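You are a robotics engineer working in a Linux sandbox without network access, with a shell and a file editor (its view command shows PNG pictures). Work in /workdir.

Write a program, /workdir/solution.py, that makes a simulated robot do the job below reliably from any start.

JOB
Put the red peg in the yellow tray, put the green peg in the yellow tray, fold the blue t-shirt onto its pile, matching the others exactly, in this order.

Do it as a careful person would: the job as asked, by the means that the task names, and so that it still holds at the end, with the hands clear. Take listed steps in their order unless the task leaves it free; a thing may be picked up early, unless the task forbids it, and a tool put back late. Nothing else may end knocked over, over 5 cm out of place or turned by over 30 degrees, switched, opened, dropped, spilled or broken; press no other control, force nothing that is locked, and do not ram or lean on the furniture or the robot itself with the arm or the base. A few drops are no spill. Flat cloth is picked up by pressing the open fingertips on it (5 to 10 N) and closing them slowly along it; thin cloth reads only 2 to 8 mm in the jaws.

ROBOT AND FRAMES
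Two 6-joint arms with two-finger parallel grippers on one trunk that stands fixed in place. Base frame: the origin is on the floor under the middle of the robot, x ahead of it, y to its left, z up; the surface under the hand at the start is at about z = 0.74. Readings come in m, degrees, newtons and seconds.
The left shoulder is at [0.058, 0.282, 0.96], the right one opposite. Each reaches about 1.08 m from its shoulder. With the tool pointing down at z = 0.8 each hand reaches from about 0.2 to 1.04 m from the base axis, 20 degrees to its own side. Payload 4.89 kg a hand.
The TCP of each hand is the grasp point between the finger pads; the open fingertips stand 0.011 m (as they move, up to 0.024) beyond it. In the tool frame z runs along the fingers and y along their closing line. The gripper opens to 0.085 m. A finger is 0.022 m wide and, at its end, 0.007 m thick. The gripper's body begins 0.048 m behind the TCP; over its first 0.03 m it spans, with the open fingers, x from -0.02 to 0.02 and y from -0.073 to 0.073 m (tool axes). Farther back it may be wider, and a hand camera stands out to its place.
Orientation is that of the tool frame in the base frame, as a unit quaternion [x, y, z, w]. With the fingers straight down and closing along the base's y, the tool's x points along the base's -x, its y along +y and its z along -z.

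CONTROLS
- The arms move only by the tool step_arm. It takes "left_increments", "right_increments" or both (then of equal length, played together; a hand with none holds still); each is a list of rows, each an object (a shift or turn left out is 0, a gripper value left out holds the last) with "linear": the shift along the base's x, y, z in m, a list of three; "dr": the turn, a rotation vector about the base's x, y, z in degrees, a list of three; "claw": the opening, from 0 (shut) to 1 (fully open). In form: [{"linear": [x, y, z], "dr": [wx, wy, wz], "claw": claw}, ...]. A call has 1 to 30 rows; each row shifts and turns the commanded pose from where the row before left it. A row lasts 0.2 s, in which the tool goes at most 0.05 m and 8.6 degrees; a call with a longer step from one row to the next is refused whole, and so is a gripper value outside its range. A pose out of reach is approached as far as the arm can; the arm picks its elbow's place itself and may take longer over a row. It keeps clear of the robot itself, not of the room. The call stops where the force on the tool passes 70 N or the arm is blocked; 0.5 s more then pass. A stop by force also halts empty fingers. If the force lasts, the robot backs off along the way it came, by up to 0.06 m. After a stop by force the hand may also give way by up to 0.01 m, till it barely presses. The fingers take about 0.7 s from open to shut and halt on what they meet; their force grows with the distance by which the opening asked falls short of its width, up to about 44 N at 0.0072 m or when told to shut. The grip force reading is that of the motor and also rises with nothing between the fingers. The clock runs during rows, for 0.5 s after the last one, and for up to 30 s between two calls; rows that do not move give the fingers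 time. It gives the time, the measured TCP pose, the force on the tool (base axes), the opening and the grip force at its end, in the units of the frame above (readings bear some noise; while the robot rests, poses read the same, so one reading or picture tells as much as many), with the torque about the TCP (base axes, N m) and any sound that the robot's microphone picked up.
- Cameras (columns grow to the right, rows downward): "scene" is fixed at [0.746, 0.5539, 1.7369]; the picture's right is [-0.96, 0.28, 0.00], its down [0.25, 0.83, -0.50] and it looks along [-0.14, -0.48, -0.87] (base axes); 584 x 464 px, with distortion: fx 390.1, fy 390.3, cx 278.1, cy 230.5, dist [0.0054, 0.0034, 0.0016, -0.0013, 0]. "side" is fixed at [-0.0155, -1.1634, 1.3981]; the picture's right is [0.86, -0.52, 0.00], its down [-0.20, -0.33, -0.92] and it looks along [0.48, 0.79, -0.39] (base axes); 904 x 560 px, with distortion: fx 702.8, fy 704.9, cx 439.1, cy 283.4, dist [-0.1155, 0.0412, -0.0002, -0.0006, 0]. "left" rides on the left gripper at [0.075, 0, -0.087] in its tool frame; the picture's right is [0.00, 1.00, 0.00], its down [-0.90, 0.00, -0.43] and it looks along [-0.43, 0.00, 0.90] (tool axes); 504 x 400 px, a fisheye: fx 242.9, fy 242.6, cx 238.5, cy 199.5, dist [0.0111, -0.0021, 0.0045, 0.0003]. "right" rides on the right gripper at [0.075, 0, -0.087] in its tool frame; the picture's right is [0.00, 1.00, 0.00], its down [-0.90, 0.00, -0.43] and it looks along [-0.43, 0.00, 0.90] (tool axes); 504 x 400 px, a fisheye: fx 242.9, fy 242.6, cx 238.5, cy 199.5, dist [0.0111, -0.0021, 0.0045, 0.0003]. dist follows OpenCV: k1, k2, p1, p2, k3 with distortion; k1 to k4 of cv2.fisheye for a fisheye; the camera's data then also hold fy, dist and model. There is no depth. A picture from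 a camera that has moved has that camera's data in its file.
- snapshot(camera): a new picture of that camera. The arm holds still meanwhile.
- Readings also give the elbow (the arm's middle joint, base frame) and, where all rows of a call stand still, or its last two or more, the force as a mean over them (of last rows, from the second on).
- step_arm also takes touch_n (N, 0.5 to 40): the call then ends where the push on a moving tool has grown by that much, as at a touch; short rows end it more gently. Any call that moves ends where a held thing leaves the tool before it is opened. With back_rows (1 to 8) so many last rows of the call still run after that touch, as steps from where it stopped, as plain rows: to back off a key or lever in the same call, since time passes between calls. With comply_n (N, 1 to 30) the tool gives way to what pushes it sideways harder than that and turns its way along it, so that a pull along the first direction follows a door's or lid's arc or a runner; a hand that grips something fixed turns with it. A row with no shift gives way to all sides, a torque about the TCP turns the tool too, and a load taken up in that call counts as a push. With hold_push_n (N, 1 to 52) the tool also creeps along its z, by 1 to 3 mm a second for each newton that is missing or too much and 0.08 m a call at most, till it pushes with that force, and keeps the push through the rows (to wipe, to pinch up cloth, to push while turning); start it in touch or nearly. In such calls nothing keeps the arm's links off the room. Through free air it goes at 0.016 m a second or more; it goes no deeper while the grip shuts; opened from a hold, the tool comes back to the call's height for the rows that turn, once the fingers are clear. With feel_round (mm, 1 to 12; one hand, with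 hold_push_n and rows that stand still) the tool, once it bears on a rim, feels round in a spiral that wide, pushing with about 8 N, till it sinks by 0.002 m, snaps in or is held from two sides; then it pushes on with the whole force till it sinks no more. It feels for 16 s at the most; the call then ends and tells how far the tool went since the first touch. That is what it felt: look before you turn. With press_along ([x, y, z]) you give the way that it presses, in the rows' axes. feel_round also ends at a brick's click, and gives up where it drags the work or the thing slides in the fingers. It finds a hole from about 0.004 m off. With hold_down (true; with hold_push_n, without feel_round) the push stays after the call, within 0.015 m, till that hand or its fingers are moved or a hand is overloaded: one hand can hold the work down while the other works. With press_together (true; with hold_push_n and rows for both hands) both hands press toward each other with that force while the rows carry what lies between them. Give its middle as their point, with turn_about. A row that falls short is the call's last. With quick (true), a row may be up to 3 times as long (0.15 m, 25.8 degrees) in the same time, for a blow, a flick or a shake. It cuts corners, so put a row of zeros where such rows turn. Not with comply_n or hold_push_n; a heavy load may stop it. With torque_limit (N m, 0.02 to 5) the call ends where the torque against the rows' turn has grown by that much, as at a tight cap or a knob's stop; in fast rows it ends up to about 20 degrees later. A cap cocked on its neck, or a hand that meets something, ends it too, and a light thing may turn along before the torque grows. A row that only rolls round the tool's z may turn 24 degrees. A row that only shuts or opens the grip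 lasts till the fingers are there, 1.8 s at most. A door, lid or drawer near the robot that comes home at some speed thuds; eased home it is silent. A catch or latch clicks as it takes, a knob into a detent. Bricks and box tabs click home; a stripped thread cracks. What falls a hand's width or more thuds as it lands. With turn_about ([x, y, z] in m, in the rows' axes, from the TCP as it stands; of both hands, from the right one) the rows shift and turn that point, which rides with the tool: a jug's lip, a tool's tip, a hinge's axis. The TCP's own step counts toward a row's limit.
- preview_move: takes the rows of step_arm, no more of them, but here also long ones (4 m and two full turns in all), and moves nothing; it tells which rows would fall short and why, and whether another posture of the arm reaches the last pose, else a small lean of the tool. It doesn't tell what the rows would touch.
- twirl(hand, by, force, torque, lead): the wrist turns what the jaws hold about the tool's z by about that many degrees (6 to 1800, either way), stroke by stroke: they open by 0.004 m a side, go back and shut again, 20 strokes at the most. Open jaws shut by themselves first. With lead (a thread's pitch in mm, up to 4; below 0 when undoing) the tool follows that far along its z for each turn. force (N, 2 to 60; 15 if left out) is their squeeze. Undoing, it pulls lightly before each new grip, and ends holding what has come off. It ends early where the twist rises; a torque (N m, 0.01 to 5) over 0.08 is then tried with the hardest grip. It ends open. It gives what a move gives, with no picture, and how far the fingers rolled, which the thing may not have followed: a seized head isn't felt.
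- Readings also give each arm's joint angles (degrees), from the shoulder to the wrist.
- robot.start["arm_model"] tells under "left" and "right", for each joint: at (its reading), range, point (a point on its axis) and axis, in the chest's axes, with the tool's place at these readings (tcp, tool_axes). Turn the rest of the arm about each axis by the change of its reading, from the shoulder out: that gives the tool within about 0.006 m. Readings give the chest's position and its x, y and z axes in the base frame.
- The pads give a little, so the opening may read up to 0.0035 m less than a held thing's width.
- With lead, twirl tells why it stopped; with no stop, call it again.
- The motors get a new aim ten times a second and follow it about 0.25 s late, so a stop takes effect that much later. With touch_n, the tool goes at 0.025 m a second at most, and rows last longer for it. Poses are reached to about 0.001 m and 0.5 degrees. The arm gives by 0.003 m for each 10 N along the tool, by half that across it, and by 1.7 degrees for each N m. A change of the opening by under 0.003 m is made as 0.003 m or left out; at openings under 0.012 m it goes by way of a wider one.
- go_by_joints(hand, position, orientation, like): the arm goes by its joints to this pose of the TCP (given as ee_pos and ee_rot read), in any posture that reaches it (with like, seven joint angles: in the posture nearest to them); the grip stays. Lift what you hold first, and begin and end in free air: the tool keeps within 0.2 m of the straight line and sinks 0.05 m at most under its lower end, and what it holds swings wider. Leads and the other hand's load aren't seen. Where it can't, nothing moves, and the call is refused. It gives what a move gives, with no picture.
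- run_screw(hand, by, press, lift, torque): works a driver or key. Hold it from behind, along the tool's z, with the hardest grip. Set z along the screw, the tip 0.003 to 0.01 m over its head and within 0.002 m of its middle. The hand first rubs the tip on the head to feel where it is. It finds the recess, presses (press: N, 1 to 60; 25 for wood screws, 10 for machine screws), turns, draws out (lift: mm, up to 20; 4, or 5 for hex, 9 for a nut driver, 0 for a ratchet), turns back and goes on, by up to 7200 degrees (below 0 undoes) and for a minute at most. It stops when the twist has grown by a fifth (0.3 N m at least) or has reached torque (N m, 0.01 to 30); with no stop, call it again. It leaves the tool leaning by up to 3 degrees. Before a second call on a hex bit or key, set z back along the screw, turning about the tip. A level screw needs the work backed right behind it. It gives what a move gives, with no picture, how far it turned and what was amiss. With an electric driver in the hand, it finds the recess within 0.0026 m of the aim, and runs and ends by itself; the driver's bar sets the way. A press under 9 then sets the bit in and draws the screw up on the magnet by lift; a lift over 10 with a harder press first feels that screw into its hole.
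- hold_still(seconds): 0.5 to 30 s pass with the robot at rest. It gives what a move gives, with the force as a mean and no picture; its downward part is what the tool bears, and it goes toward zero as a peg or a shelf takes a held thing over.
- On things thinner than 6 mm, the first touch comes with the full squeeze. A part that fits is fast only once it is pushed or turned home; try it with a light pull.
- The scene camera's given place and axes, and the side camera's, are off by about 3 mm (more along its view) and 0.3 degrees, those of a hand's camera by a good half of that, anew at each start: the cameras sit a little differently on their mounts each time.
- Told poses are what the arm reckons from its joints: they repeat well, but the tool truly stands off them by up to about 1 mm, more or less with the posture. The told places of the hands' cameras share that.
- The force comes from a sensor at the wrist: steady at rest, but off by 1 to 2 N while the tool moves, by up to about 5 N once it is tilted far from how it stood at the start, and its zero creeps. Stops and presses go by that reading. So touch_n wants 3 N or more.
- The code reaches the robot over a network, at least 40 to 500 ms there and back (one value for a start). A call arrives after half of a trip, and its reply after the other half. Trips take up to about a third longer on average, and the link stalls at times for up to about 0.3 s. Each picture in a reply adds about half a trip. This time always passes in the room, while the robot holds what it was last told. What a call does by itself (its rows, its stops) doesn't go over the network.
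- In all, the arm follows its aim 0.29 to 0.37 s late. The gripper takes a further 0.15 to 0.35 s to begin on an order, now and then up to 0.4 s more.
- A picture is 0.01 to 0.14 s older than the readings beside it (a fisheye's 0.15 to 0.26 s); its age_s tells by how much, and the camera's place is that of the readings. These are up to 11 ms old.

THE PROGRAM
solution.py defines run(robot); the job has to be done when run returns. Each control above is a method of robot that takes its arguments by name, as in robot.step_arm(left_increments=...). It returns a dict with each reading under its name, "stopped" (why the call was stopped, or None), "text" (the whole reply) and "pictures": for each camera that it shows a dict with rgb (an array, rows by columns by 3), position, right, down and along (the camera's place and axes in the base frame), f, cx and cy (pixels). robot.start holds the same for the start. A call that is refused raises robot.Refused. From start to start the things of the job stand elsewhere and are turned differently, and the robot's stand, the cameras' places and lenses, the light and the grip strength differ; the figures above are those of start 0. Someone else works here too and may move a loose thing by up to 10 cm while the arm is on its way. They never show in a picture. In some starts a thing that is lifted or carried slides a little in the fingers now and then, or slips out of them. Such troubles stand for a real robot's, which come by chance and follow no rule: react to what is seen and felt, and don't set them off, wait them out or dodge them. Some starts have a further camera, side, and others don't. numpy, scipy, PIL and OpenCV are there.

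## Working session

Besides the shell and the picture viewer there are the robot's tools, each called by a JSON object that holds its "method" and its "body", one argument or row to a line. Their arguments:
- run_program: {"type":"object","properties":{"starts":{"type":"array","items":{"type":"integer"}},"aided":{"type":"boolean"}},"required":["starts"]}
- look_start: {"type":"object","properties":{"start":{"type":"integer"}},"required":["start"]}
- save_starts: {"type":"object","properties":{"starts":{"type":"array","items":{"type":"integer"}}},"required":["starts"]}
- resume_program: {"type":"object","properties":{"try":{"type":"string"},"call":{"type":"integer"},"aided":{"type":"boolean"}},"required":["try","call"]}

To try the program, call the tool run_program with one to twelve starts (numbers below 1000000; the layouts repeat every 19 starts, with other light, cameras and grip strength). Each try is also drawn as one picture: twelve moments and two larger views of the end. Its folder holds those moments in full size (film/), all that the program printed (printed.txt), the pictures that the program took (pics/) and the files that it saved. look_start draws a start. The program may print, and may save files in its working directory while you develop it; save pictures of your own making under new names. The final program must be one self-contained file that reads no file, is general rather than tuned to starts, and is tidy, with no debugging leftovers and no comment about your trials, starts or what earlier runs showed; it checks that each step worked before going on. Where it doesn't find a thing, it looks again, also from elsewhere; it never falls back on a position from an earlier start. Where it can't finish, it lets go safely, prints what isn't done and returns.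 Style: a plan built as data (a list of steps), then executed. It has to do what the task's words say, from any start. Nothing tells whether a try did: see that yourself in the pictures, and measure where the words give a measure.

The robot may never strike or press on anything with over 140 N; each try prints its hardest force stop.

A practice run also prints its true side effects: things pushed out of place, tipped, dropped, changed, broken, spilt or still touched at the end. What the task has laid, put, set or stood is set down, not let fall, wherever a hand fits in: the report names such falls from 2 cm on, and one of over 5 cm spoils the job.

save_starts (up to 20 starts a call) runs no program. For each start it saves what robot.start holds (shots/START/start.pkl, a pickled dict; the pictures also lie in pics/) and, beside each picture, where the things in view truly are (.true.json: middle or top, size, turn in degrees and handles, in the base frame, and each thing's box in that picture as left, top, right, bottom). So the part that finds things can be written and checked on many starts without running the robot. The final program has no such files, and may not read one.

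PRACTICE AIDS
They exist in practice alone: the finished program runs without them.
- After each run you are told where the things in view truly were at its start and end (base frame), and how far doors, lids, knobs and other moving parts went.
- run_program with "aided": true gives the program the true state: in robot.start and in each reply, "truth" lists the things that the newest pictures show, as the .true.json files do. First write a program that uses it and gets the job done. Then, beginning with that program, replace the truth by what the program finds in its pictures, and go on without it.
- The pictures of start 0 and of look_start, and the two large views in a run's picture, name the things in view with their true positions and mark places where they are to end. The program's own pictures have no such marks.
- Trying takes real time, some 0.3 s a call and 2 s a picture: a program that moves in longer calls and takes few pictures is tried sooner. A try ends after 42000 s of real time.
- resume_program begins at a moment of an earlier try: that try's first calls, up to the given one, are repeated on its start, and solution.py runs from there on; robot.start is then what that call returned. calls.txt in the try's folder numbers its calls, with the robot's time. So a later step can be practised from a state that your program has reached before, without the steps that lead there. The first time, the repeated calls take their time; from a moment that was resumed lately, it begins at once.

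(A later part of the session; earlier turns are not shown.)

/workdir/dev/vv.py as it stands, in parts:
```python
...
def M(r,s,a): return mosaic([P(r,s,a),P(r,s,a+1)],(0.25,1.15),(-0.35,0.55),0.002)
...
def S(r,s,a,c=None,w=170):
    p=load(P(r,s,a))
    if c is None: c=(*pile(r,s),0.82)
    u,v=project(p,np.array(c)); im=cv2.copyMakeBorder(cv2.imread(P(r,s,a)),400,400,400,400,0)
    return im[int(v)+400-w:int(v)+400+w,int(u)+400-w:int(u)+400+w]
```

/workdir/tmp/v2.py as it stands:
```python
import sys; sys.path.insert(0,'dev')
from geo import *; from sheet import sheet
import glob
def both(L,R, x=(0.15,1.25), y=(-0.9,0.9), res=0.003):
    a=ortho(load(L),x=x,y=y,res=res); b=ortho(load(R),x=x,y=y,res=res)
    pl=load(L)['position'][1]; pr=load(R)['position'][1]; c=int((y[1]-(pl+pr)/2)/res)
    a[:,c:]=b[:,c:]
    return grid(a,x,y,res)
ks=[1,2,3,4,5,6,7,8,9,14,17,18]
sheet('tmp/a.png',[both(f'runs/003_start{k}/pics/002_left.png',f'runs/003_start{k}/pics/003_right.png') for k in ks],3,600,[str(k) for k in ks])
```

```bash
cd /workdir && sed -n '/^def fold_in_half/,$p' dev/p4_shirt_013.txt && cat dev/dry.py dev/vv.py dev/v2.py
```

```text
def fold_in_half(job):
    """Take both shoulders and lay them on the hem."""
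    shirt = look_at_shirt(job)
    neck, fit = shirt.collar(TO_FOLD, TO_FOLD, ALONG)
    sides = {"left": shirt.side(neck, -0.6, -0.08, -1), "right": shirt.side(neck, -0.6, -0.08, 1)}
    strip = Frame(np.mean([side.origin for side in sides.values()], axis=0), np.mean([side.heading for side in sides.values()]))
    note(lambda: ("   strip", neck.origin.round(3), round(neck.heading, 1), round(fit, 2), [round(float(s.heading), 1) for s in sides.values()], strip.local(neck.origin).round(3), "widths", [np.round(shirt.ends(Frame(strip.point(u), strip.heading + 90)), 3).tolist() for u in (-0.035, -0.15, -0.3, -0.45, -0.6)]))  # dev
    fold = Frame(strip.point(NECK_TIP[0] - UPPER_HALF), strip.heading - 90)
    edges = shirt.ends(Frame(strip.point(-0.04), strip.heading + 90))
    grips, ends, job.hem = {}, {}, {}
    for hand, edge in zip(HANDS, edges):
        hem, shoulder = shirt.ends(strip, np.sign(edge) * 0.12)
        log("     ", hand, round(hem, 3), round(shoulder, 3))  # dev
        inside = 0.013
        if V["pinch5"] == "end":
            inside = 0.019
            grips[hand] = edge_grip(Frame(strip.point(-0.1), strip.heading - 90), inside * np.sign(edge) - edge, shoulder + 0.1, 0.045, 0.003, 90, 0)
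        else:
            grips[hand] = edge_grip(strip, shoulder - V["in5"], edge, 0.04, 0.003)._replace(lean=V["tilt5"])
        job.hem[hand] = sides[hand].point(hem)
        ends[hand] = fold.local(sides[hand].point(hem + V["land"], -np.sign(edge) * inside))
    job.strip = Frame(np.mean(list(job.hem.values()), axis=0), strip.heading)
    pinch(job, **grips)
    fold_over(job, fold, grips, ends, 0.93, TABLE + V["end5"], V["lean5"])


def print_on(top, mask):
    marks = [top.xy[printed].mean(axis=0) for printed in top.prints() if mask[printed].mean() > 0.9]
    return marks[0] if marks else None


def farthest_along(pile, left):
    """How far along the pile the left hand can lay something down."""
    for along in np.arange(FAR_END, -0.1, -0.004):
        if leaned("left", at(pile.point(along, left), PILE_TOP + 0.018), 0, spare=0.007, beyond=FINGERTIP):
            return along
    raise Unfinished("the pile is out of reach")


def lay_on_pile(job):
    """Pinch all layers at both shoulders, lift the folded shirt and draw it onto the pile from the front."""
    pile = job.pile
    look_at_shirt(job)
    shirt = loose_shirt(job, DRY_TOP(job) if "DRY" in globals() else Top(job.pictures, TABLE + 0.015))
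    sides = [shirt.side(job.strip, 0.04, 0.24, sign) for sign in (-1, 1)]
    middle = Frame(np.mean([side.origin for side in sides], axis=0), np.mean([side.heading for side in sides]) - 180)
    bundle = Frame(middle.point(np.mean([shirt.ends(middle, left)[0] for left in (-0.09, 0, 0.09)])), middle.heading)
    note(lambda: ("   bundle", bundle.origin.round(3), round(bundle.heading, 1), "hem", [bundle.local(h).round(3) for h in job.hem.values()], "lengths", [np.round(shirt.ends(bundle, s), 3).tolist() for s in (0.12, 0.071, 0, -0.071, -0.12)], "widths", [np.round(shirt.ends(Frame(bundle.point(u), bundle.heading + 90)), 3).tolist() for u in (0.03, 0.15, 0.25)], "print", bundle.local(print_on(Top(job.pictures, TABLE + 0.025), shirt.top.grown(shirt.mask, 0.02))).round(3)))  # dev
    grips, held = {}, {}
    for hand, sign in zip(HANDS, (1, -1)):
        along = min(bundle.local(job.hem[hand])[0], shirt.ends(bundle, sign * 0.12)[1]) - 0.026
        if hand == "left":
            along = min(along, farthest_along(pile, 0.125) - NEAR_END)
        edge = shirt.ends(Frame(bundle.point(along), bundle.heading + 90))[sign > 0]
        grips[hand] = edge_grip(bundle, along, edge, 0.05, 0.007)
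        held[hand] = np.array([along, edge - sign * 0.018])
    log("   held", held)  # dev
    pinch(job, **grips)
    peek(job, "side")  # dev
    yaws = {hand: (grip.yaw, grip.yaw + pile.heading - bundle.heading) for hand, grip in grips.items()}
    drop = held["right"][0]

    def station(frame, floor, along, height, slope, lean=0.0):
        aims = {}
        for hand, (back, left) in held.items():
            ahead, above = (back - drop) * way(slope)
            aims[hand] = hold(hand, at(frame.point(along + ahead, left), floor + height + above), yaws[hand][frame is pile],
                              lean, frame.heading, 0.007)
        return aims

    carry(job, station(bundle, TABLE, drop - 0.07, 0.17, 50), station(bundle, TABLE, 0.1, drop + 0.1, 90))
    carry(job, *swing(job, station(pile, PILE_TOP, NEAR_END - 0.015, drop + 0.045, 90), yaws))
    peek(job)  # dev
    end = NEAR_END + drop
    carry(job, station(pile, PILE_TOP, NEAR_END, drop - 0.015, 90), station(pile, PILE_TOP, end - 0.11, 0.13, 50, V["lean6"] / 2),
          station(pile, PILE_TOP, end - 0.03, 0.055, 20, V["lean6"]), station(pile, PILE_TOP, end, 0.02, 0, V["lean6"]), step=0.035)
    peek(job)  # dev
    release(job, *HANDS, opening=0.045)
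    job.apex = end + 0.026


def look_at_pile(job):
    pile = job.pile
    job.arms.move({"left": [Aim(at((0.55, 0.15), 1.15), tool(), 1.0)],
                   "right": [hover("right", pile.point(0.05), 1.12, pile.heading, 1.0)]})
    top = Top.around([job.arms.picture("right")], PILE_TOP + 0.02, pile.origin, 0.36, 0.0015)
    peek(job, "side")  # dev
    note(lambda: ("   on pile", *(f(pile.local(top.xy[top.patches(top.cloth, 0.02)[0]]), axis=0).round(3) for f in (np.min, np.max)), "neck", pile.local(print_on(top, top.cloth) - PRINT @ pile.axes).round(3)))  # dev


def stroke(job, left, height, lean, rise=0.022):
    """Pass the open fingers under the curled collar and push it over."""
    rot = tool(job.pile.heading, lean, job.pile.heading)
    tips = 0.011 * rot.apply([0, 0, 1]) - [0, 0, 0.011 * np.sin(np.radians(lean))]

    def aim(along, above, opening=None):
        return Aim(at(job.pile.point(job.apex + along, left), PILE_TOP + height + above) - tips, rot, opening)

    log("   stroke", left, height, lean)  # dev
    job.arms.go("right", aim(-0.13, 0.07, 1.0))
    job.arms.go("right", aim(-0.115, 0.01), aim(-0.1, 0), aim(-0.035, 0), aim(0.005, rise), aim(0.065, rise), aim(0.065, 0.07), step=0.022)


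def flatten_collar(job):
    arms, pile = job.arms, job.pile
    look_at_pile(job)
    for kind, *args in V["uncurl"]:
        if kind == "stroke":
            lefts, height, lean = args
            for left in lefts:
                stroke(job, left, height, lean)
        elif kind == "held":
            lefts, height, lean = args
            spot = at(pile.point(-0.1, 0.03), PILE_TOP + 0.012)
            arms.go("right", hover("right", pile.point(0.1, -0.05), 1.0, pile.heading))
            aim = hold("left", spot, pile.heading, 45, -80)
            arms.go("left", Aim(aim.pos + [0, 0.15, 0.12], aim.rot, claw(0.04)), Aim(aim.pos + [0, 0, 0.04]))
            arms.go("left", Aim(aim.pos - [0, 0, 0.006]), touch_n=4)
            for left in lefts:
                stroke(job, left, height, lean, 0.004)
            arms.go("left", Aim(aim.pos + [0, 0.02, 0.06]), Aim(aim.pos + [0, 0.15, 0.12]))
        else:
            left, height = args
            pinch(job, right=Grip(pile.point(job.apex - 0.066, left), pile.heading + 90, 0.05, PILE_TOP + height))
            start = arms.pos["right"]
            arms.go("right", *(Aim(start + at(along * pile.axes[0], up)) for along, up in ((0.03, 0.035), (0.08, 0.035), (0.125, 0.0))), step=0.025)
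            peek(job, "side")  # dev
            release(job, "right", opening=0.04)
        look_at_pile(job)


"""dry run: a fake robot that only integrates the rows and checks reach"""
import sys, pickle, json, numpy as np, importlib.util, os
from scipy.spatial.transform import Rotation as Rot
src=open('/workdir/solution.py').read(); os.chdir('/workdir/tmp'); G={'DRY':True}; exec(src,G); K={'np':np}; exec(open('/workdir/dev/kin.py').read(),K); G.update(joints=K['joints'],clearance=K['clearance']); sys.path.insert(0,'/workdir/dev'); from geo import load; import glob
class Fake:
    class Refused(Exception): pass
    def __init__(s,k):
        s.start=pickle.load(open(f'/workdir/shots/{k}/start.pkl','rb')); tr={}
        for c in ('scene','side','left','right'):
            for t in json.load(open(f'/workdir/shots/{k}/pics/000_{c}.true.json'))['things']: tr[(t['name'],t.get('centre',[0])[-1])]=t
        s.start['truth']=list(tr.values()); s.s=dict(s.start); s.n=0; s.k=k; s.YL=[t for t in s.start['truth'] if t['name']=='peg tray'][0]['top'][1]+1.19
    def step_arm(s,**kw):
        r=dict(s.s); k=3 if kw.get('quick') else 1; H=('left','right')
        p={h:np.array(r[h+'_ee_pos']) for h in H}; q={h:Rot.from_quat(r[h+'_ee_rot']) for h in H}
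        n=max(len(kw.get(h+'_increments',[])) for h in H); J={h:[] for h in H}; U={h:0 for h in H}; C=[]
        for i in range(n):
            for h in H:
                row=kw[h+'_increments'][i] if h+'_increments' in kw else {}
                l=np.array(row.get('linear',[0,0,0])); d=np.array(row.get('dr',[0,0,0]))
                assert np.linalg.norm(l)<=0.05*k+1e-9 and np.linalg.norm(d)<=8.6*k+1e-9,(l,d)
                p[h]=p[h]+l; q[h]=Rot.from_rotvec(np.radians(d))*q[h]; j,u=G['joints'](h,p[h],q[h]); U[h]=max(U[h],u); J[h].append(j)
            C.append(G['clearance']((p['left'],q['left']),(p['right'],q['right'])))
        msg=''
        for h in H:
            r[h+'_ee_pos']=p[h].tolist(); r[h+'_ee_rot']=q[h].as_quat().tolist()
            j=np.array(J[h]); lo=np.array([-170,-95,2,-66,15,-172]); hi=np.array([170,112,162,273,165,172])
            if U[h]>0.996 or (j<lo).any() or (j>hi).any(): msg+=f' {h} use {U[h]:.2f} {j.min(0).round()} {j.max(0).round()}'
        c=min(C,key=lambda c:c[0]); y=max(c[2] for c in C)
        if c[0]<0.04: msg+=f' clear {c[0]:.3f} {int(c[1][0]),int(c[1][1])}'
        if y>s.YL-0.02: msg+=f' wall {y-s.YL:.3f}'
        r['t']+=0.2*n+0.7; s.n+=1
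        if msg: print('  call',s.n,G['DEV'].get('stage'),sys._getframe(2).f_code.co_name,sys._getframe(3).f_lineno,msg)
        s.s=r; return r
    def snapshot(s,camera):
        s.s['t']+=0.15; s.n+=1; f=sorted(glob.glob(f'/workdir/runs/003_start{s.k}/pics/00[23]_{camera}.png'))
        return dict(s.s,pictures={camera:load(f[0])}) if f else dict(s.s,pictures=s.start['pictures'])
    def hold_still(s,seconds): s.s['t']+=seconds; s.n+=1; return s.s
import cv2
def thing(job,name): return [t for t in job.arms.robot.start['truth'] if t['name']==name]
def DRY_SURVEY(job):
    T=thing(job,'peg tray')[0]['top']; job.table=G['Table'](T[0]-.48,T[0]+.27,T[1]+1.19,T[1]-.41); G['overview'](job)
    job.pile=G['Box']((T[0]-.265,([t['centre'][1] for t in thing(job,'folded blue t-shirt')]+[T[1]])[0]),2,(.35,.275))
def DRY_TOP(job,poly=None):
    top=G['Top']([],.74); st=G['DEV']['stage']; X0=job.table.near; Fr=G['Frame']; U=G['UPPER_OUTLINE']
    def shirt(fr,left,right,hem=.654):
        half=np.vstack([U,[(-.24,.225),(-.654,.235)]]); P=np.vstack([half*[1,-1],half[::-1]]); 
        Q=[]
        for a,b in zip(P,np.roll(P,-1,0)): Q+=list(np.linspace(a,b,20))
        Q=np.array(Q); Q[:,1]=Q[:,1].clip(-right,left); Q[:,0]=Q[:,0].clip(-hem,1); return fr.origin+Q@fr.axes
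    Y=G['NECK_Y']; x3=max(X0+.03,.43)-.015+.14
    if poly is None:
        if st=='spread_shirt':
            sh=thing(job,'blue t-shirt')[0]; N=np.array(sh['neck'][:2]); poly=shirt(Fr(N,G['heading_of'](np.array(sh['own_corners'][3][:2])-N)-109.7),1,.19,.33)
        elif st=='fold_first_side': poly=shirt(Fr((max(X0,.37)+.2,Y),90),.215,1)
        elif st=='fold_second_side': poly=shirt(Fr((x3,Y),90),.14,1)
        elif st=='fold_in_half': poly=shirt(Fr((x3,Y),90),.14,.14)
        elif job.toward>0: poly=[(x3-.14,Y+.02),(x3+.14,Y+.02),(x3+.14,Y-.343),(x3-.14,Y-.343)]
        else: poly=[(x3-.14,Y-.66),(x3+.14,Y-.66),(x3+.14,Y-.343),(x3-.14,Y-.343)]
    m=np.zeros(top.seen.shape,np.uint8); cv2.fillPoly(m,[np.round((np.array(poly)-top.low)/top.cell).astype('i4')[:,::-1]],1); top.cloth=m>0; return top
G.update(DRY_SURVEY=DRY_SURVEY,DRY_TOP=DRY_TOP)
for k in sys.argv[1:]:
    f=Fake(int(k)); print('start',k); G['run'](f); print('  t',round(f.s['t'],1))
import sys; sys.path.insert(0,'/workdir/dev')
from stages import *
def P(r,s,n): return glob.glob(f'/workdir/runs/{r}_start{s}/pics/{n:03d}_*.png')[0]
def M(r,s,a): return mosaic([P(r,s,a),P(r,s,a+1)],(0.25,1.15),(-0.35,0.55),0.002)
def pile(r,s):
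    for l in open(f'/workdir/runs/{r}_start{s}/log.txt'):
        if l.startswith('survey'): return [float(v) for v in re.findall(r'Box\(\[(.*?)\]',l)[1].split(',')]
def T(r,s,a,z=0.8,w=0.27):
    x,y=pile(r,s); return ortho(load(P(r,s,a)),z,(x-w,x+w),(y-w,y+w),0.001)
def B(r,s,a): return ortho(load(P(r,s,a)),0.765,(0.33,0.87),(-0.38,0.16),0.001)
def S(r,s,a,c=None,w=170):
    p=load(P(r,s,a))
    if c is None: c=(*pile(r,s),0.82)
    u,v=project(p,np.array(c)); im=cv2.copyMakeBorder(cv2.imread(P(r,s,a)),400,400,400,400,0)
    return im[int(v)+400-w:int(v)+400+w,int(u)+400-w:int(u)+400+w]
import sys; sys.path.insert(0,'dev')
from stages import *
import json
def tail(run,s,n):
    d=f'runs/{run}_start{s}'; return pics(d)[-n:]
if __name__=='__main__':
    for s in sys.argv[2:]:
        print(s,[f'{n}{c[:2]}' for n,c,f in pics(f'runs/{sys.argv[1]}_start{s}') if n>75])
```

```bash
cd /workdir && for s in 0 10; do echo "== 015/$s"; grep -v '^     T ' runs/015_start$s/log.txt | sed -n '/STAGE spread/,$p' | grep -v snap | cut -c1-230; done
```

```text
== 015/0
STAGE spread_shirt
74 [overview<look_at_shirt<spread_shirt] t=121.9 rows=2 wall=3 stop=None | l [0.6, 0.3, 1.33] Fz 0.1 w 0.0848 ff 0.1 | r [0.6, -0.28, 1.33] Fz 0.7 w 0.0852 ff 0.1
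   heap [0.737 0.006] 10.3 0.53
   pinch {'left': ([0.632, 0.205], 10, 0), 'right': ([0.728, -0.141], 10, 0)}
78 [pinch<spread_shirt] t=126.0 rows=12 wall=9 stop=None | l [0.632, 0.206, 0.802] Fz 0.8 w 0.04 ff 0.0 | r [0.728, -0.142, 0.803] Fz 1.0 w 0.0396 ff 0.0
79 [pinch<spread_shirt] t=132.7 rows=4 wall=249 stop=None | l [0.633, 0.205, 0.767] Fz 10.4 w 0.004 ff 10.8 | r [0.729, -0.141, 0.766] Fz 9.3 w 0.0032 ff 43.8
80 [carry<spread_shirt] t=139.3 rows=29 wall=242 stop=None | l [0.816, 0.23, 0.992] Fz 0.4 w 0.0036 ff 8.8 | r [0.857, -0.078, 1.022] Fz 0.2 w 0.0032 ff 43.7
81 [release<spread_shirt] t=141.5 rows=3 wall=74 stop=None | l [0.816, 0.23, 0.991] Fz -0.1 w 0.0036 ff 8.8 | r [0.827, -0.087, 1.089] Fz 0.2 w 0.0404 ff 0.1
82 [spread_shirt] t=143.9 rows=8 wall=84 stop=None | l [0.816, 0.23, 0.991] Fz 0.3 w 0.0036 ff 9.2 | r [0.496, 0.036, 1.08] Fz -0.1 w 0.0852 ff 0.0
   pinch {'right': ([0.383, 0.085], 6, 0)}
85 [pinch<spread_shirt] t=146.4 rows=7 wall=70 stop=None | l [0.816, 0.23, 0.991] Fz 0.2 w 0.0036 ff 9.0 | r [0.383, 0.085, 0.803] Fz 0.3 w 0.04 ff 0.1
86 [pinch<spread_shirt] t=153.2 rows=4 wall=255 stop=None | l [0.815, 0.23, 0.991] Fz 0.4 w 0.0036 ff 9.1 | r [0.384, 0.085, 0.766] Fz 10.4 w 0.004 ff 14.2
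87 [carry<hang_and_lay<spread_shirt] t=158.2 rows=21 wall=233 stop=None | l [0.955, 0.336, 1.326] Fz 0.1 w 0.0036 ff 8.0 | r [0.953, -0.21, 1.324] Fz -0.4 w 0.004 ff 13.8
89 [carry<hang_and_lay<spread_shirt] t=163.5 rows=22 wall=203 stop=None | l [0.37, 0.335, 0.772] Fz 2.0 w 0.0036 ff 8.0 | r [0.371, -0.207, 0.772] Fz 2.2 w 0.0036 ff 13.7
90 [release<hang_and_lay<spread_shirt] t=165.7 rows=3 wall=76 stop=None | l [0.37, 0.334, 0.841] Fz -0.7 w 0.0356 ff 0.0 | r [0.37, -0.206, 0.841] Fz 0.1 w 0.0348 ff 0.0
STAGE fold_first_side
91 [overview<look_at_shirt<fold_first_side] t=169.0 rows=12 wall=11 stop=None | l [0.6, 0.3, 1.33] Fz -0.4 w 0.0848 ff 0.0 | r [0.6, -0.281, 1.33] Fz 0.4 w 0.0852 ff 0.0
   flat [0.577 0.377] 85.2 0.88 side 75.6 [-0.666 -0.168] 0.261
   pinch {'left': ([0.725, 0.326], 79, 0), 'right': ([0.613, -0.259], 79, 0)}
95 [pinch<fold_first_side] t=172.9 rows=12 wall=10 stop=None | l [0.726, 0.325, 0.803] Fz 0.6 w 0.04 ff 0.0 | r [0.614, -0.26, 0.804] Fz 0.1 w 0.0404 ff 0.0
96 [pinch<fold_first_side] t=179.7 rows=4 wall=318 stop=None | l [0.726, 0.326, 0.767] Fz 8.6 w 0.0036 ff 11.7 | r [0.615, -0.259, 0.767] Fz 7.9 w 0.0032 ff 44.0
97 [carry<hang_and_lay<fold_first_side] t=183.9 rows=16 wall=186 stop=None | l [0.968, 0.372, 1.281] Fz 0.1 w 0.0036 ff 11.3 | r [0.968, -0.219, 1.281] Fz -0.3 w 0.0028 ff 44.0
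99 [carry<hang_and_lay<fold_first_side] t=188.9 rows=20 wall=185 stop=None | l [0.428, 0.372, 0.776] Fz 0.9 w 0.0036 ff 11.2 | r [0.428, -0.216, 0.776] Fz 1.8 w 0.0028 ff 43.7
100 [release<hang_and_lay<fold_first_side] t=190.9 rows=3 wall=46 stop=None | l [0.42, 0.372, 0.844] Fz 0.1 w 0.0348 ff 0.1 | r [0.421, -0.216, 0.844] Fz 0.2 w 0.0348 ff 0.1
STAGE fold_second_side
101 [overview<look_at_shirt<fold_second_side] t=193.9 rows=11 wall=9 stop=None | l [0.601, 0.3, 1.331] Fz -0.3 w 0.0852 ff 0.0 | r [0.601, -0.281, 1.331] Fz -0.4 w 0.0852 ff 0.0
   one side [0.555 0.411] 91.0 0.94 fold 88.7 [ 0.004 -0.112] sleeve [-0.145 -0.165] corner [-0.62  -0.083] 0.26
   pinch {'left': ([0.885, 0.254], 89, 0), 'right': ([0.793, -0.219], 89, 0)}
105 [pinch<fold_second_side] t=198.0 rows=13 wall=11 stop=None | l [0.886, 0.254, 0.803] Fz 0.3 w 0.0404 ff 0.1 | r [0.794, -0.22, 0.803] Fz 0.9 w 0.0404 ff 0.0
106 [pinch<fold_second_side] t=200.6 rows=4 wall=96 stop=None | l [0.887, 0.254, 0.768] Fz 8.7 w 0.0028 ff 43.8 | r [0.792, -0.22, 0.766] Fz 5.6 w 0.0036 ff 44.5
107 [carry<fold_over<fold_second_side] t=204.0 rows=13 wall=156 stop=None | l [0.579, 0.261, 0.782] Fz 0.6 w 0.0028 ff 43.5 | r [0.65, -0.216, 0.783] Fz 0.6 w 0.0036 ff 43.4
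109 [release<fold_over<fold_second_side] t=206.1 rows=3 wall=55 stop=None | l [0.57, 0.261, 0.851] Fz 0.3 w 0.0348 ff 0.0 | r [0.64, -0.217, 0.852] Fz -0.2 w 0.0348 ff 0.1
STAGE fold_in_half
110 [overview<look_at_shirt<fold_in_half] t=209.1 rows=11 wall=10 stop=None | l [0.601, 0.299, 1.331] Fz 0.4 w 0.0848 ff 0.1 | r [0.6, -0.281, 1.331] Fz 0.6 w 0.0852 ff 0.1
   strip [0.568 0.412] 89.1 0.95 [89.2, 90.0] [0.    0.011] widths [[-0.147, 0.152], [-0.143, 0.141], [-0.136, 0.14], [-0.14, 0.137], [-0.138, 0.141]]
      left -0.654 -0.01 -0.138
      right -0.654 0.0 0.141
   pinch {'left': ([0.697, -0.215], -90, 6), 'right': ([0.45, -0.213], -90, 4)}
114 [pinch<fold_in_half] t=213.8 rows=16 wall=13 stop=None | l [0.7, -0.213, 0.804] Fz 0.1 w 0.04 ff 0.0 | r [0.449, -0.214, 0.805] Fz 0.5 w 0.0408 ff 0.2
115 [pinch<fold_in_half] t=216.6 rows=4 wall=96 stop=None | l [0.7, -0.214, 0.769] Fz 7.9 w 0.0036 ff 44.0 | r [0.45, -0.214, 0.768] Fz 6.1 w 0.0036 ff 43.5
116 [carry<fold_over<fold_in_half] t=221.6 rows=21 wall=240 stop=None | l [0.707, 0.266, 0.788] Fz 1.7 w 0.0036 ff 43.8 | r [0.45, 0.27, 0.789] Fz 1.1 w 0.0036 ff 43.8
118 [release<fold_over<fold_in_half] t=223.8 rows=3 wall=107 stop=None | l [0.707, 0.28, 0.854] Fz -0.3 w 0.0356 ff 0.0 | r [0.44, 0.266, 0.856] Fz 0.4 w 0.0348 ff 0.1
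STAGE bring_pile_near
   push 0.0
STAGE lay_on_pile
119 [overview<look_at_shirt<lay_on_pile] t=227.8 rows=16 wall=22 stop=None | l [0.601, 0.3, 1.331] Fz 0.4 w 0.0852 ff 0.1 | r [0.599, -0.281, 1.332] Fz 0.7 w 0.0848 ff 0.1
   bundle [0.577 0.06 ] 90.0 pile Box([0.5096, -0.4473], 0.6, [0.3545, 0.278]) upper 0.368 lengths [[-0.001, 0.348], [-0.001, 0.361], [-0.003, 0.351], [-0.001, 0.363], [0.004, 0.341]] widths [[-0.149, 0.147], [-0.144, 0.147], [-0.
   pinch {'left': ([0.702, 0.078], -180, 12), 'right': ([0.452, 0.078], -180, 12)}
123 [pinch<lay_on_pile] t=233.1 rows=23 wall=15 stop=None | l [0.689, 0.104, 0.91] Fz 0.3 w 0.0452 ff 0.0 | r [0.479, 0.008, 0.935] Fz 1.1 w 0.0448 ff 0.0
   SHORT 0.148 he tool's z of: [40.0, -310.0]
right joints allow a turn about the tool's z of: [0.0, -350.0]
chest position: [-0.0001, -0.0001, 0.9601]
chest axes: [[1.0, 0.0, 0.0], [0.0, 1.0, 0.0], [0.0, 0.0, 1.0]]
124 [pinch<lay_on_pile] t=234.1 rows=7 wall=4 stop=None | l [0.693, 0.096, 0.877] Fz 0.6 w 0.0452 ff 0.0 | r [0.477, 0.014, 0.915] Fz 1.3 w 0.0448 ff 0.1
   SHORT 0.164 l's z of: [40.0, -310.0]
right joints allow a turn about the tool's z of: [0.0, -350.0]
chest position: [0.0001, -0.0001, 0.9601]
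chest axes: [[1.0, 0.0, -0.0002], [0.0, 1.0, 0.0], [0.0002, 0.0, 1.0]]
126 [carry<lay_on_pile] t=235.3 rows=11 wall=4 stop=None | l [0.695, 0.097, 0.889] Fz 0.4 w 0.0452 ff 0.2 | r [0.477, 0.014, 0.914] Fz 0.9 w 0.0448 ff 0.1
   SHORT 0.302 he tool's z of: [30.0, -310.0]
right joints allow a turn about the tool's z of: [0.0, -350.0]
chest position: [-0.0001, -0.0001, 0.9601]
chest axes: [[1.0, 0.0, 0.0], [0.0, 1.0, 0.0], [0.0, 0.0, 1.0]]
128 [carry<lay_on_pile] t=236.4 rows=16 wall=4 stop=None | l [0.696, 0.074, 0.908] Fz 0.0 w 0.0452 ff 0.1 | r [0.482, -0.008, 0.923] Fz 0.7 w 0.0448 ff 0.1
   SHORT 0.651 : [30.0, -310.0]
right joints allow a turn about the tool's z of: [0.0, -350.0]
chest position: [-0.0002, -0.0002, 0.9601]
chest axes: [[1.0, 0.0, 0.0001], [0.0, 1.0, 0.0001], [-0.0001, -0.0001, 1.0]]
131 [carry<lay_on_pile] t=243.6 rows=33 wall=22 stop=None | l [0.427, -0.314, 0.868] Fz 0.5 w 0.0452 ff 0.0 | r [0.429, -0.573, 0.873] Fz 1.0 w 0.0448 ff 0.1
132 [carry<lay_on_pile] t=245.0 rows=33 wall=4 stop=None | l [0.363, -0.314, 0.821] Fz 0.1 w 0.0452 ff 0.1 | r [0.366, -0.574, 0.826] Fz 0.5 w 0.0448 ff 0.0
135 [release<lay_on_pile] t=247.2 rows=3 wall=6 stop=None | l [0.347, -0.278, 0.885] Fz -0.1 w 0.04 ff 0.0 | r [0.356, -0.574, 0.894] Fz 0.2 w 0.04 ff 0.1
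136 [look_at_pile<lay_on_pile] t=250.4 rows=12 wall=10 stop=None | l [0.55, 0.198, 1.148] Fz -0.6 w 0.0852 ff 0.1 | r [0.56, -0.447, 1.141] Fz -0.4 w 0.0852 ff 0.1
   on pile Box([0.5096, -0.4473], 0.6, [0.3545, 0.278]) [-0.17  -0.132] [0.169 0.137] neck [ 0.158 -0.004]
STAGE put_pile_back
== 015/10
STAGE spread_shirt
52 [overview<look_at_shirt<spread_shirt] t=89.0 rows=2 wall=2 stop=None | l [0.599, 0.3, 1.33] Fz -0.1 w 0.0848 ff 0.1 | r [0.6, -0.28, 1.33] Fz -0.6 w 0.0853 ff 0.0
   heap [ 0.703 -0.049] -0.4 0.54
   pinch {'left': ([0.636, 0.167], 0, 0), 'right': ([0.667, -0.192], 0, 0)}
56 [pinch<spread_shirt] t=93.4 rows=12 wall=7 stop=None | l [0.636, 0.166, 0.803] Fz 0.1 w 0.0396 ff 0.2 | r [0.668, -0.191, 0.802] Fz 0.7 w 0.0407 ff 0.1
57 [pinch<spread_shirt] t=100.1 rows=4 wall=242 stop=None | l [0.636, 0.166, 0.766] Fz 9.2 w 0.0032 ff 29.1 | r [0.668, -0.19, 0.767] Fz 7.4 w 0.0048 ff 5.5
58 [carry<spread_shirt] t=107.3 rows=28 wall=281 stop=None | l [0.869, 0.251, 0.991] Fz -0.8 w 0.0032 ff 28.2 | r [0.913, -0.056, 1.023] Fz 0.8 w 0.0043 ff 4.8
59 [release<spread_shirt] t=109.3 rows=3 wall=73 stop=None | l [0.87, 0.25, 0.99] Fz -0.3 w 0.0032 ff 28.7 | r [0.883, -0.066, 1.09] Fz 1.0 w 0.0405 ff 0.0
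60 [spread_shirt] t=111.9 rows=8 wall=100 stop=None | l [0.87, 0.251, 0.991] Fz -0.8 w 0.0032 ff 28.2 | r [0.546, 0.056, 1.081] Fz 0.3 w 0.0853 ff 0.2
   pinch {'right': ([0.46, 0.24], 6, 0)}
63 [pinch<spread_shirt] t=115.7 rows=8 wall=121 stop=None | l [0.87, 0.251, 0.991] Fz -0.4 w 0.0032 ff 28.8 | r [0.461, 0.241, 0.804] Fz -0.4 w 0.0405 ff 0.0
64 [pinch<spread_shirt] t=122.3 rows=4 wall=326 stop=None | l [0.87, 0.251, 0.991] Fz -0.6 w 0.0032 ff 28.8 | r [0.462, 0.242, 0.768] Fz 9.5 w 0.0076 ff 10.5
65 [carry<hang_and_lay<spread_shirt] t=127.6 rows=21 wall=230 stop=None | l [0.953, 0.336, 1.325] Fz -0.9 w 0.0032 ff 28.6 | r [0.954, -0.208, 1.325] Fz 1.2 w 0.0052 ff 4.1
67 [carry<hang_and_lay<spread_shirt] t=133.1 rows=22 wall=214 stop=None | l [0.369, 0.335, 0.771] Fz 1.0 w 0.0032 ff 29.4 | r [0.372, -0.205, 0.773] Fz 0.5 w 0.0052 ff 3.0
68 [release<hang_and_lay<spread_shirt] t=135.2 rows=3 wall=86 stop=None | l [0.368, 0.336, 0.84] Fz -0.5 w 0.0351 ff 0.1 | r [0.371, -0.206, 0.841] Fz -1.3 w 0.0351 ff 0.5
STAGE fold_first_side
69 [overview<look_at_shirt<fold_first_side] t=138.5 rows=12 wall=74 stop=None | l [0.599, 0.301, 1.329] Fz -0.4 w 0.0853 ff 0.0 | r [0.602, -0.28, 1.332] Fz -0.1 w 0.0848 ff 0.2
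   flat [0.558 0.379] 92.8 0.92 side 88.2 [-0.656 -0.208] 0.293
   pinch {'left': ([0.712, 0.348], 90, 0), 'right': ([0.716, -0.242], 90, 0)}
73 [pinch<fold_first_side] t=142.6 rows=12 wall=11 stop=None | l [0.712, 0.349, 0.803] Fz 0.4 w 0.04 ff 0.1 | r [0.718, -0.24, 0.805] Fz 0.2 w 0.0407 ff 0.1
74 [pinch<fold_first_side] t=149.3 rows=4 wall=300 stop=None | l [0.712, 0.349, 0.766] Fz 9.1 w 0.0043 ff 6.0 | r [0.717, -0.241, 0.767] Fz 6.4 w 0.0032 ff 4.0
75 [carry<hang_and_lay<fold_first_side] t=153.1 rows=15 wall=146 stop=None | l [0.968, 0.374, 1.28] Fz -0.9 w 0.0041 ff 5.6 | r [0.97, -0.213, 1.28] Fz 1.0 w 0.0028 ff 2.7
77 [carry<hang_and_lay<fold_first_side] t=158.1 rows=20 wall=159 stop=None | l [0.426, 0.373, 0.775] Fz 0.5 w 0.0041 ff 4.9 | r [0.428, -0.209, 0.776] Fz 0.5 w 0.0028 ff 3.3
78 [release<hang_and_lay<fold_first_side] t=160.1 rows=3 wall=44 stop=None | l [0.42, 0.373, 0.844] Fz -0.7 w 0.0351 ff 0.0 | r [0.422, -0.21, 0.846] Fz -0.7 w 0.0349 ff 0.1
STAGE fold_second_side
79 [overview<look_at_shirt<fold_second_side] t=163.2 rows=11 wall=9 stop=None | l [0.6, 0.302, 1.33] Fz -0.1 w 0.0853 ff 0.1 | r [0.603, -0.28, 1.332] Fz -0.6 w 0.0853 ff 0.1
   one side [0.557 0.417] 92.7 0.91 fold 89.5 [ 0.006 -0.113] sleeve [-0.252 -0.156] corner [-0.529 -0.14 ] 0.258
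   pinch {'left': ([0.878, 0.156], 90, 0), 'right': ([0.859, -0.121], 90, 0)}
83 [pinch<fold_second_side] t=167.4 rows=13 wall=11 stop=None | l [0.878, 0.158, 0.803] Fz 0.2 w 0.04 ff 0.0 | r [0.862, -0.12, 0.805] Fz 0.7 w 0.04 ff 0.0
84 [pinch<fold_second_side] t=174.1 rows=4 wall=192 stop=None | l [0.878, 0.158, 0.765] Fz 5.2 w 0.0 ff 21.0 | r [0.862, -0.121, 0.767] Fz 5.6 w 0.0028 ff 4.4
85 [carry<fold_over<fold_second_side] t=177.5 rows=13 wall=108 stop=None | l [0.588, 0.16, 0.782] Fz -0.1 w 0.0 ff 21.2 | r [0.604, -0.118, 0.784] Fz 0.7 w 0.0028 ff 4.1
87 [release<fold_over<fold_second_side] t=179.7 rows=3 wall=57 stop=None | l [0.579, 0.16, 0.851] Fz -0.9 w 0.0349 ff 0.0 | r [0.595, -0.118, 0.852] Fz -0.6 w 0.0349 ff 0.1
STAGE fold_in_half
88 [overview<look_at_shirt<fold_in_half] t=182.7 rows=11 wall=8 stop=None | l [0.6, 0.303, 1.33] Fz 0.0 w 0.0853 ff 0.1 | r [0.602, -0.28, 1.332] Fz 0.0 w 0.0853 ff 0.1
   strip [0.567 0.414] 91.8 0.94 [75.1, 90.0] [-0.017  0.105] widths [[-0.13, 0.211], [-0.257, 0.216], [-0.163, 0.192], [-0.163, 0.175], [-0.163, 0.16]]
      left -0.621 -0.03 -0.18
      right -0.672 -0.018 0.226
   pinch {'left': ([0.828, 0.339], -97, 4), 'right': ([0.459, 0.399], -97, 4)}
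92 [pinch<fold_in_half] t=188.1 rows=19 wall=14 stop=None | l [0.83, 0.34, 0.804] Fz 0.5 w 0.0396 ff 0.1 | r [0.46, 0.401, 0.806] Fz 0.6 w 0.04 ff 0.1
93 [pinch<fold_in_half] t=194.9 rows=4 wall=298 stop=None | l [0.831, 0.34, 0.766] Fz 3.5 w 0.0036 ff 28.3 | r [0.461, 0.401, 0.769] Fz 4.8 w 0.0041 ff 9.0
94 [carry<fold_over<fold_in_half] t=200.1 rows=22 wall=318 stop=None | l [0.752, -0.094, 0.788] Fz 0.3 w 0.0032 ff 28.7 | r [0.457, -0.144, 0.79] Fz 0.5 w 0.0041 ff 8.8
96 [release<fold_over<fold_in_half] t=202.1 rows=3 wall=77 stop=None | l [0.732, -0.094, 0.855] Fz -0.5 w 0.0349 ff 0.1 | r [0.455, -0.159, 0.856] Fz -1.0 w 0.0349 ff 0.0
STAGE bring_pile_near
   push 0.0
STAGE lay_on_pile
97 [overview<look_at_shirt<lay_on_pile] t=205.5 rows=13 wall=23 stop=None | l [0.601, 0.302, 1.331] Fz 0.1 w 0.0853 ff 0.0 | r [0.603, -0.28, 1.333] Fz -0.4 w 0.0853 ff 0.0
   bundle [0.615 0.108] -93.5 pile Box([0.5647, -0.4281], 2.0, [0.3512, 0.2783]) upper 0.293 lengths [[0.003, 0.317], [-0.001, 0.328], [-0.005, 0.34], [0.004, 0.347], [0.015, 0.354]] widths [[-0.17, 0.178], [-0.166, 0.196], [-0.16
   pinch {'left': ([0.773, 0.074], -94, 12), 'right': ([0.453, 0.094], -94, 12)}
101 [pinch<lay_on_pile] t=210.0 rows=14 wall=10 stop=None | l [0.776, 0.078, 0.853] Fz 1.0 w 0.0452 ff 0.0 | r [0.451, 0.095, 0.848] Fz 0.5 w 0.0452 ff 0.1
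   SHORT 0.049 z of: [90.0, -250.0]
right joints allow a turn about the tool's z of: [30.0, -310.0]
chest position: [0.0, 0.0002, 0.9602]
chest axes: [[1.0, -0.0001, 0.0001], [0.0001, 1.0, 0.0], [-0.0001, 0.0, 1.0]]
102 [pinch<lay_on_pile] t=216.9 rows=5 wall=253 stop=None | l [0.778, 0.074, 0.767] Fz 7.8 w 0.006 ff 29.3 | r [0.449, 0.094, 0.766] Fz 7.4 w 0.0056 ff 5.3
104 [carry<lay_on_pile] t=219.8 rows=9 wall=87 stop=None | l [0.771, 0.05, 1.131] Fz -1.0 w 0.0056 ff 28.9 | r [0.452, 0.068, 1.131] Fz -1.8 w 0.0024 ff 29.2
106 [carry<lay_on_pile] t=224.7 rows=18 wall=145 stop=None | l [0.723, -0.254, 1.088] Fz -0.3 w 0.0052 ff 28.8 | r [0.742, -0.583, 1.09] Fz -0.7 w 0.0024 ff 29.5
109 [carry<lay_on_pile] t=228.6 rows=13 wall=120 stop=None | l [0.441, -0.263, 0.817] Fz 1.0 w 0.0052 ff 28.7 | r [0.453, -0.593, 0.82] Fz 0.0 w 0.0024 ff 29.1
112 [release<lay_on_pile] t=231.0 rows=3 wall=60 stop=None | l [0.431, -0.231, 0.884] Fz -0.1 w 0.0405 ff 0.0 | r [0.452, -0.593, 0.89] Fz -0.4 w 0.0405 ff 0.0
113 [look_at_pile<lay_on_pile] t=234.0 rows=11 wall=7 stop=None | l [0.551, 0.2, 1.151] Fz -0.1 w 0.0853 ff 0.0 | r [0.615, -0.426, 1.141] Fz -0.8 w 0.0853 ff 0.1
   on pile Box([0.5647, -0.4281], 2.0, [0.3512, 0.2783]) [-0.168 -0.172] [0.213 0.195] neck [ 0.173 -0.067]
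STAGE put_pile_back
```

```bash
cd /workdir && cat dev/kin.py dev/stages.py | head -120; python3 dev/v2.py 015 0 1 16 4 10 17; python3 dev/v2.py 013 0 2 9
```

```text
def chain(hand, pos, rot):
    m = 1.0 if hand == 'left' else -1.0
    R = rot.as_matrix(); z = R[:, 2]; base = np.array([0.06, 0.42 * m, 0.96]); pos = np.asarray(pos, float)
    w = pos - 0.242 * z - base
    r = np.hypot(w[0], w[1])
    head = np.arctan2(w[1], w[0]) + m * np.arcsin(min(0.134 / r, 1))
    out = np.array([np.cos(head), np.sin(head), 0]); lat = np.array([-out[1], out[0], 0])
    a = np.cross(z, lat); a /= np.linalg.norm(a)
    v = w - 0.1 * a; d = np.hypot(v @ out, v[2]); use = d / 0.817
    el = np.arccos(np.clip((d * d - 0.425 ** 2 - 0.392 ** 2) / (2 * 0.425 * 0.392), -1, 1))
    sh = np.arctan2(v @ out, v[2]) - np.arctan2(0.392 * np.sin(el), 0.425 + 0.392 * np.cos(el))
    w1 = sh + el - np.arctan2(-a[2], a @ out)
    w2 = np.arccos(-m * z @ lat)
    w3 = -m * np.arctan2(R[:, 1] @ a, -R[:, 0] @ a)
    inn = -m * lat; E = base + 0.425 * (np.sin(sh) * out + np.cos(sh) * np.array([0, 0, 1.0])); V = base + v; W = base + w
    caps = [(base, base + 0.16 * inn, 0.062), (base + 0.138 * inn, E + 0.138 * inn, 0.052), (E + 0.15 * inn, E + 0.01 * inn, 0.06),
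            (E + 0.007 * inn, V - 0.127 * inn, 0.042), (V - 0.15 * inn, V, 0.042), (V - 0.025 * a, W, 0.042), (W - 0.025 * z, pos - 0.09 * z, 0.045),
            (pos - 0.09 * z, pos, 0.025), (pos - 0.1 * z, pos - 0.095 * z + 0.085 * R[:, 0], 0.025)]
    return np.degrees([-m * head, sh, el, w1, w2, w3]), use, caps
def joints(hand, pos, rot):
    return chain(hand, pos, rot)[:2]
def beads(caps):
    t = np.linspace(0, 1, 12)[:, None]
    return np.vstack([a + t * (b - a) for a, b, r in caps]), np.repeat([c[2] for c in caps], 12)
def clearance(L, R):
    p, r = beads(chain('left', *L)[2]); q, s = beads(chain('right', *R)[2])
    d = np.linalg.norm(p[:, None] - q[None], axis=2) - r[:, None] - s[None]
    i, j = np.unravel_index(d.argmin(), d.shape)
    return d.min(), (i // 12, j // 12), (p[:, 1] + r).max()
"""stages.py run starts... : top views after each shirt stage"""
import sys,glob,re,os; sys.path.insert(0,'/workdir/dev')
from geo import *; from sheet import sheet
def pics(d):
    out=[]
    for f in sorted(glob.glob(d+'/pics/*.png')):
        n,c=os.path.basename(f)[:-4].split('_'); out.append((int(n),c,f))
    return sorted(out)
def first_shirt_call(d):
    for l in open(d+'/log.txt'):
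        m=re.match(r'(\d+) \[.*pinch',l)
        if m: return int(m.group(1))
def mosaic(fs,x,y,res,z=0.745):
    ps=[load(f) for f in fs]; ims=[ortho(p,z,x,y,res) for p in ps]
    if len(ps)==2:
        c=int((y[1]-(ps[0]['position'][1]+ps[1]['position'][1])/2)/res); ims[0][:,max(c,0):]=ims[1][:,max(c,0):]
    return grid(ims[0],x,y,res)
if __name__=='__main__':
    for k in sys.argv[2:]:
        d=f'runs/{sys.argv[1]}_start{k}'; n0=first_shirt_call(d); print(k,[f'{n}{c[:2]}' for n,c,f in pics(d) if n>=n0])
0 ['82ri', '90le', '91ri', '93le', '94ri', '95si', '104ri', '105si', '110si', '115le', '116ri', '117si', '123si', '128le', '129ri', '130si', '134si', '138le', '139ri', '140si', '145si', '148le', '149ri', '150si', '154si', '156si', '158sc', '159si', '162sc', '163si', '166ri', '167sc', '168si']
1 ['78le', '79ri', '82le', '83ri', '84si', '92ri', '93si', '98si', '103le', '104ri', '105si', '110si', '115le', '116ri', '117si', '123si', '126le', '127ri', '128si', '133si', '137le', '138ri', '139si', '142si', '144si', '146sc', '147si', '150sc', '151si', '154ri', '155sc', '156si']
16 ['78le', '79ri', '81le', '82ri', '83si', '92ri', '93si', '99si', '104le', '105ri', '106si', '112si', '117le', '118ri', '119si', '124si', '127le', '128ri', '129si', '134si', '142le', '143ri', '144si', '147si', '149si', '151sc', '152si', '155sc', '156si', '159ri', '160sc', '161si', '166ri', '167sc', '168si']
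4 ['77le', '80le', '81ri', '83le', '86le', '87ri', '89le', '92le', '93ri', '95le', '98le', '99ri', '101le', '104le', '105ri', '106si', '114ri', '115si', '120si', '125le', '126ri', '127si', '132si', '137le', '138ri', '139si', '144si', '147le', '148ri', '149si', '154si', '161le', '162ri', '163si', '167si', '169si', '171sc', '172si', '174sc', '175si', '178ri', '179sc', '180si', '185ri', '186sc', '187si']
10 ['78ri', '79si', '85si', '90le', '91ri', '92si', '98si', '103le', '104ri', '105si', '110si', '113le', '114ri', '115si', '121si', '125le', '126ri', '127si', '131si', '133si', '135sc', '136si', '138sc', '139si', '142ri', '143sc', '144si']
17 ['81ri', '82si', '88si', '93le', '94ri', '95si', '101si', '106le', '107ri', '108si', '113si', '116le', '117ri', '119si', '124si', '128le', '129ri', '130si', '133si', '136si', '138sc', '139si', '141sc', '142si', '145ri', '146sc', '147si', '154ri', '155sc', '156si']
0 []
2 ['77ri', '78si']
9 ['78ri', '79si', '85si', '90le', '91ri', '92si', '98si', '103le', '104ri', '105si', '110si', '114le', '115ri', '116si', '121si', '124le', '125ri', '126si', '130si', '134sc', '135si', '137sc', '138si', '141ri', '142si', '147ri', '148si']
```

```bash
cd /workdir/dev && cat sheet.py && cat > v1.py <<'E'
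from vv import *
ims=[M('015',0,148),M('015',1,137),M('015',17,128),S('015',0,145,(0.57,0.25,0.8),120),S('015',0,150,(0.57,0.25,0.8),120),S('015',17,130,(0.57,-0.15,0.8),120)]
ims=[cv2.resize(i,(520,520)) for i in ims]
cv2.imwrite('/tmp/a.png',np.vstack([np.hstack(ims[:3]),np.hstack(ims[3:])]))
E
rm -f /tmp/a.png; python3 v1.py
```

```text
"""sheet.py out cols width file... : contact sheet"""
import sys, cv2, numpy as np
def sheet(out, ims, cols, w, labels=None):
    t=[]
    h=int(w*ims[0].shape[0]/ims[0].shape[1])
    for i,im in enumerate(ims):
        k=min(w/im.shape[1],h/im.shape[0]); r=cv2.resize(im,None,fx=k,fy=k,interpolation=cv2.INTER_AREA if k<1 else cv2.INTER_CUBIC)[:h,:w]
        c=np.zeros((h,w,3),'u1'); c[:r.shape[0],:r.shape[1]]=r
        if labels: cv2.putText(c,labels[i],(3,h-5),0,0.45,(0,0,0),3); cv2.putText(c,labels[i],(3,h-5),0,0.45,(0,255,255),1)
        t.append(c)
    while len(t)%cols: t.append(t[0]*0)
    cv2.imwrite(out,np.vstack([np.hstack(t[i:i+cols]) for i in range(0,len(t),cols)]))
if __name__=='__main__':
    f=sys.argv[4:]; sheet(sys.argv[1],[cv2.imread(x) for x in f],int(sys.argv[2]),int(sys.argv[3]),[x.replace('runs/','').replace('/pics','').replace('start','s').replace('.png','') for x in f])
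```

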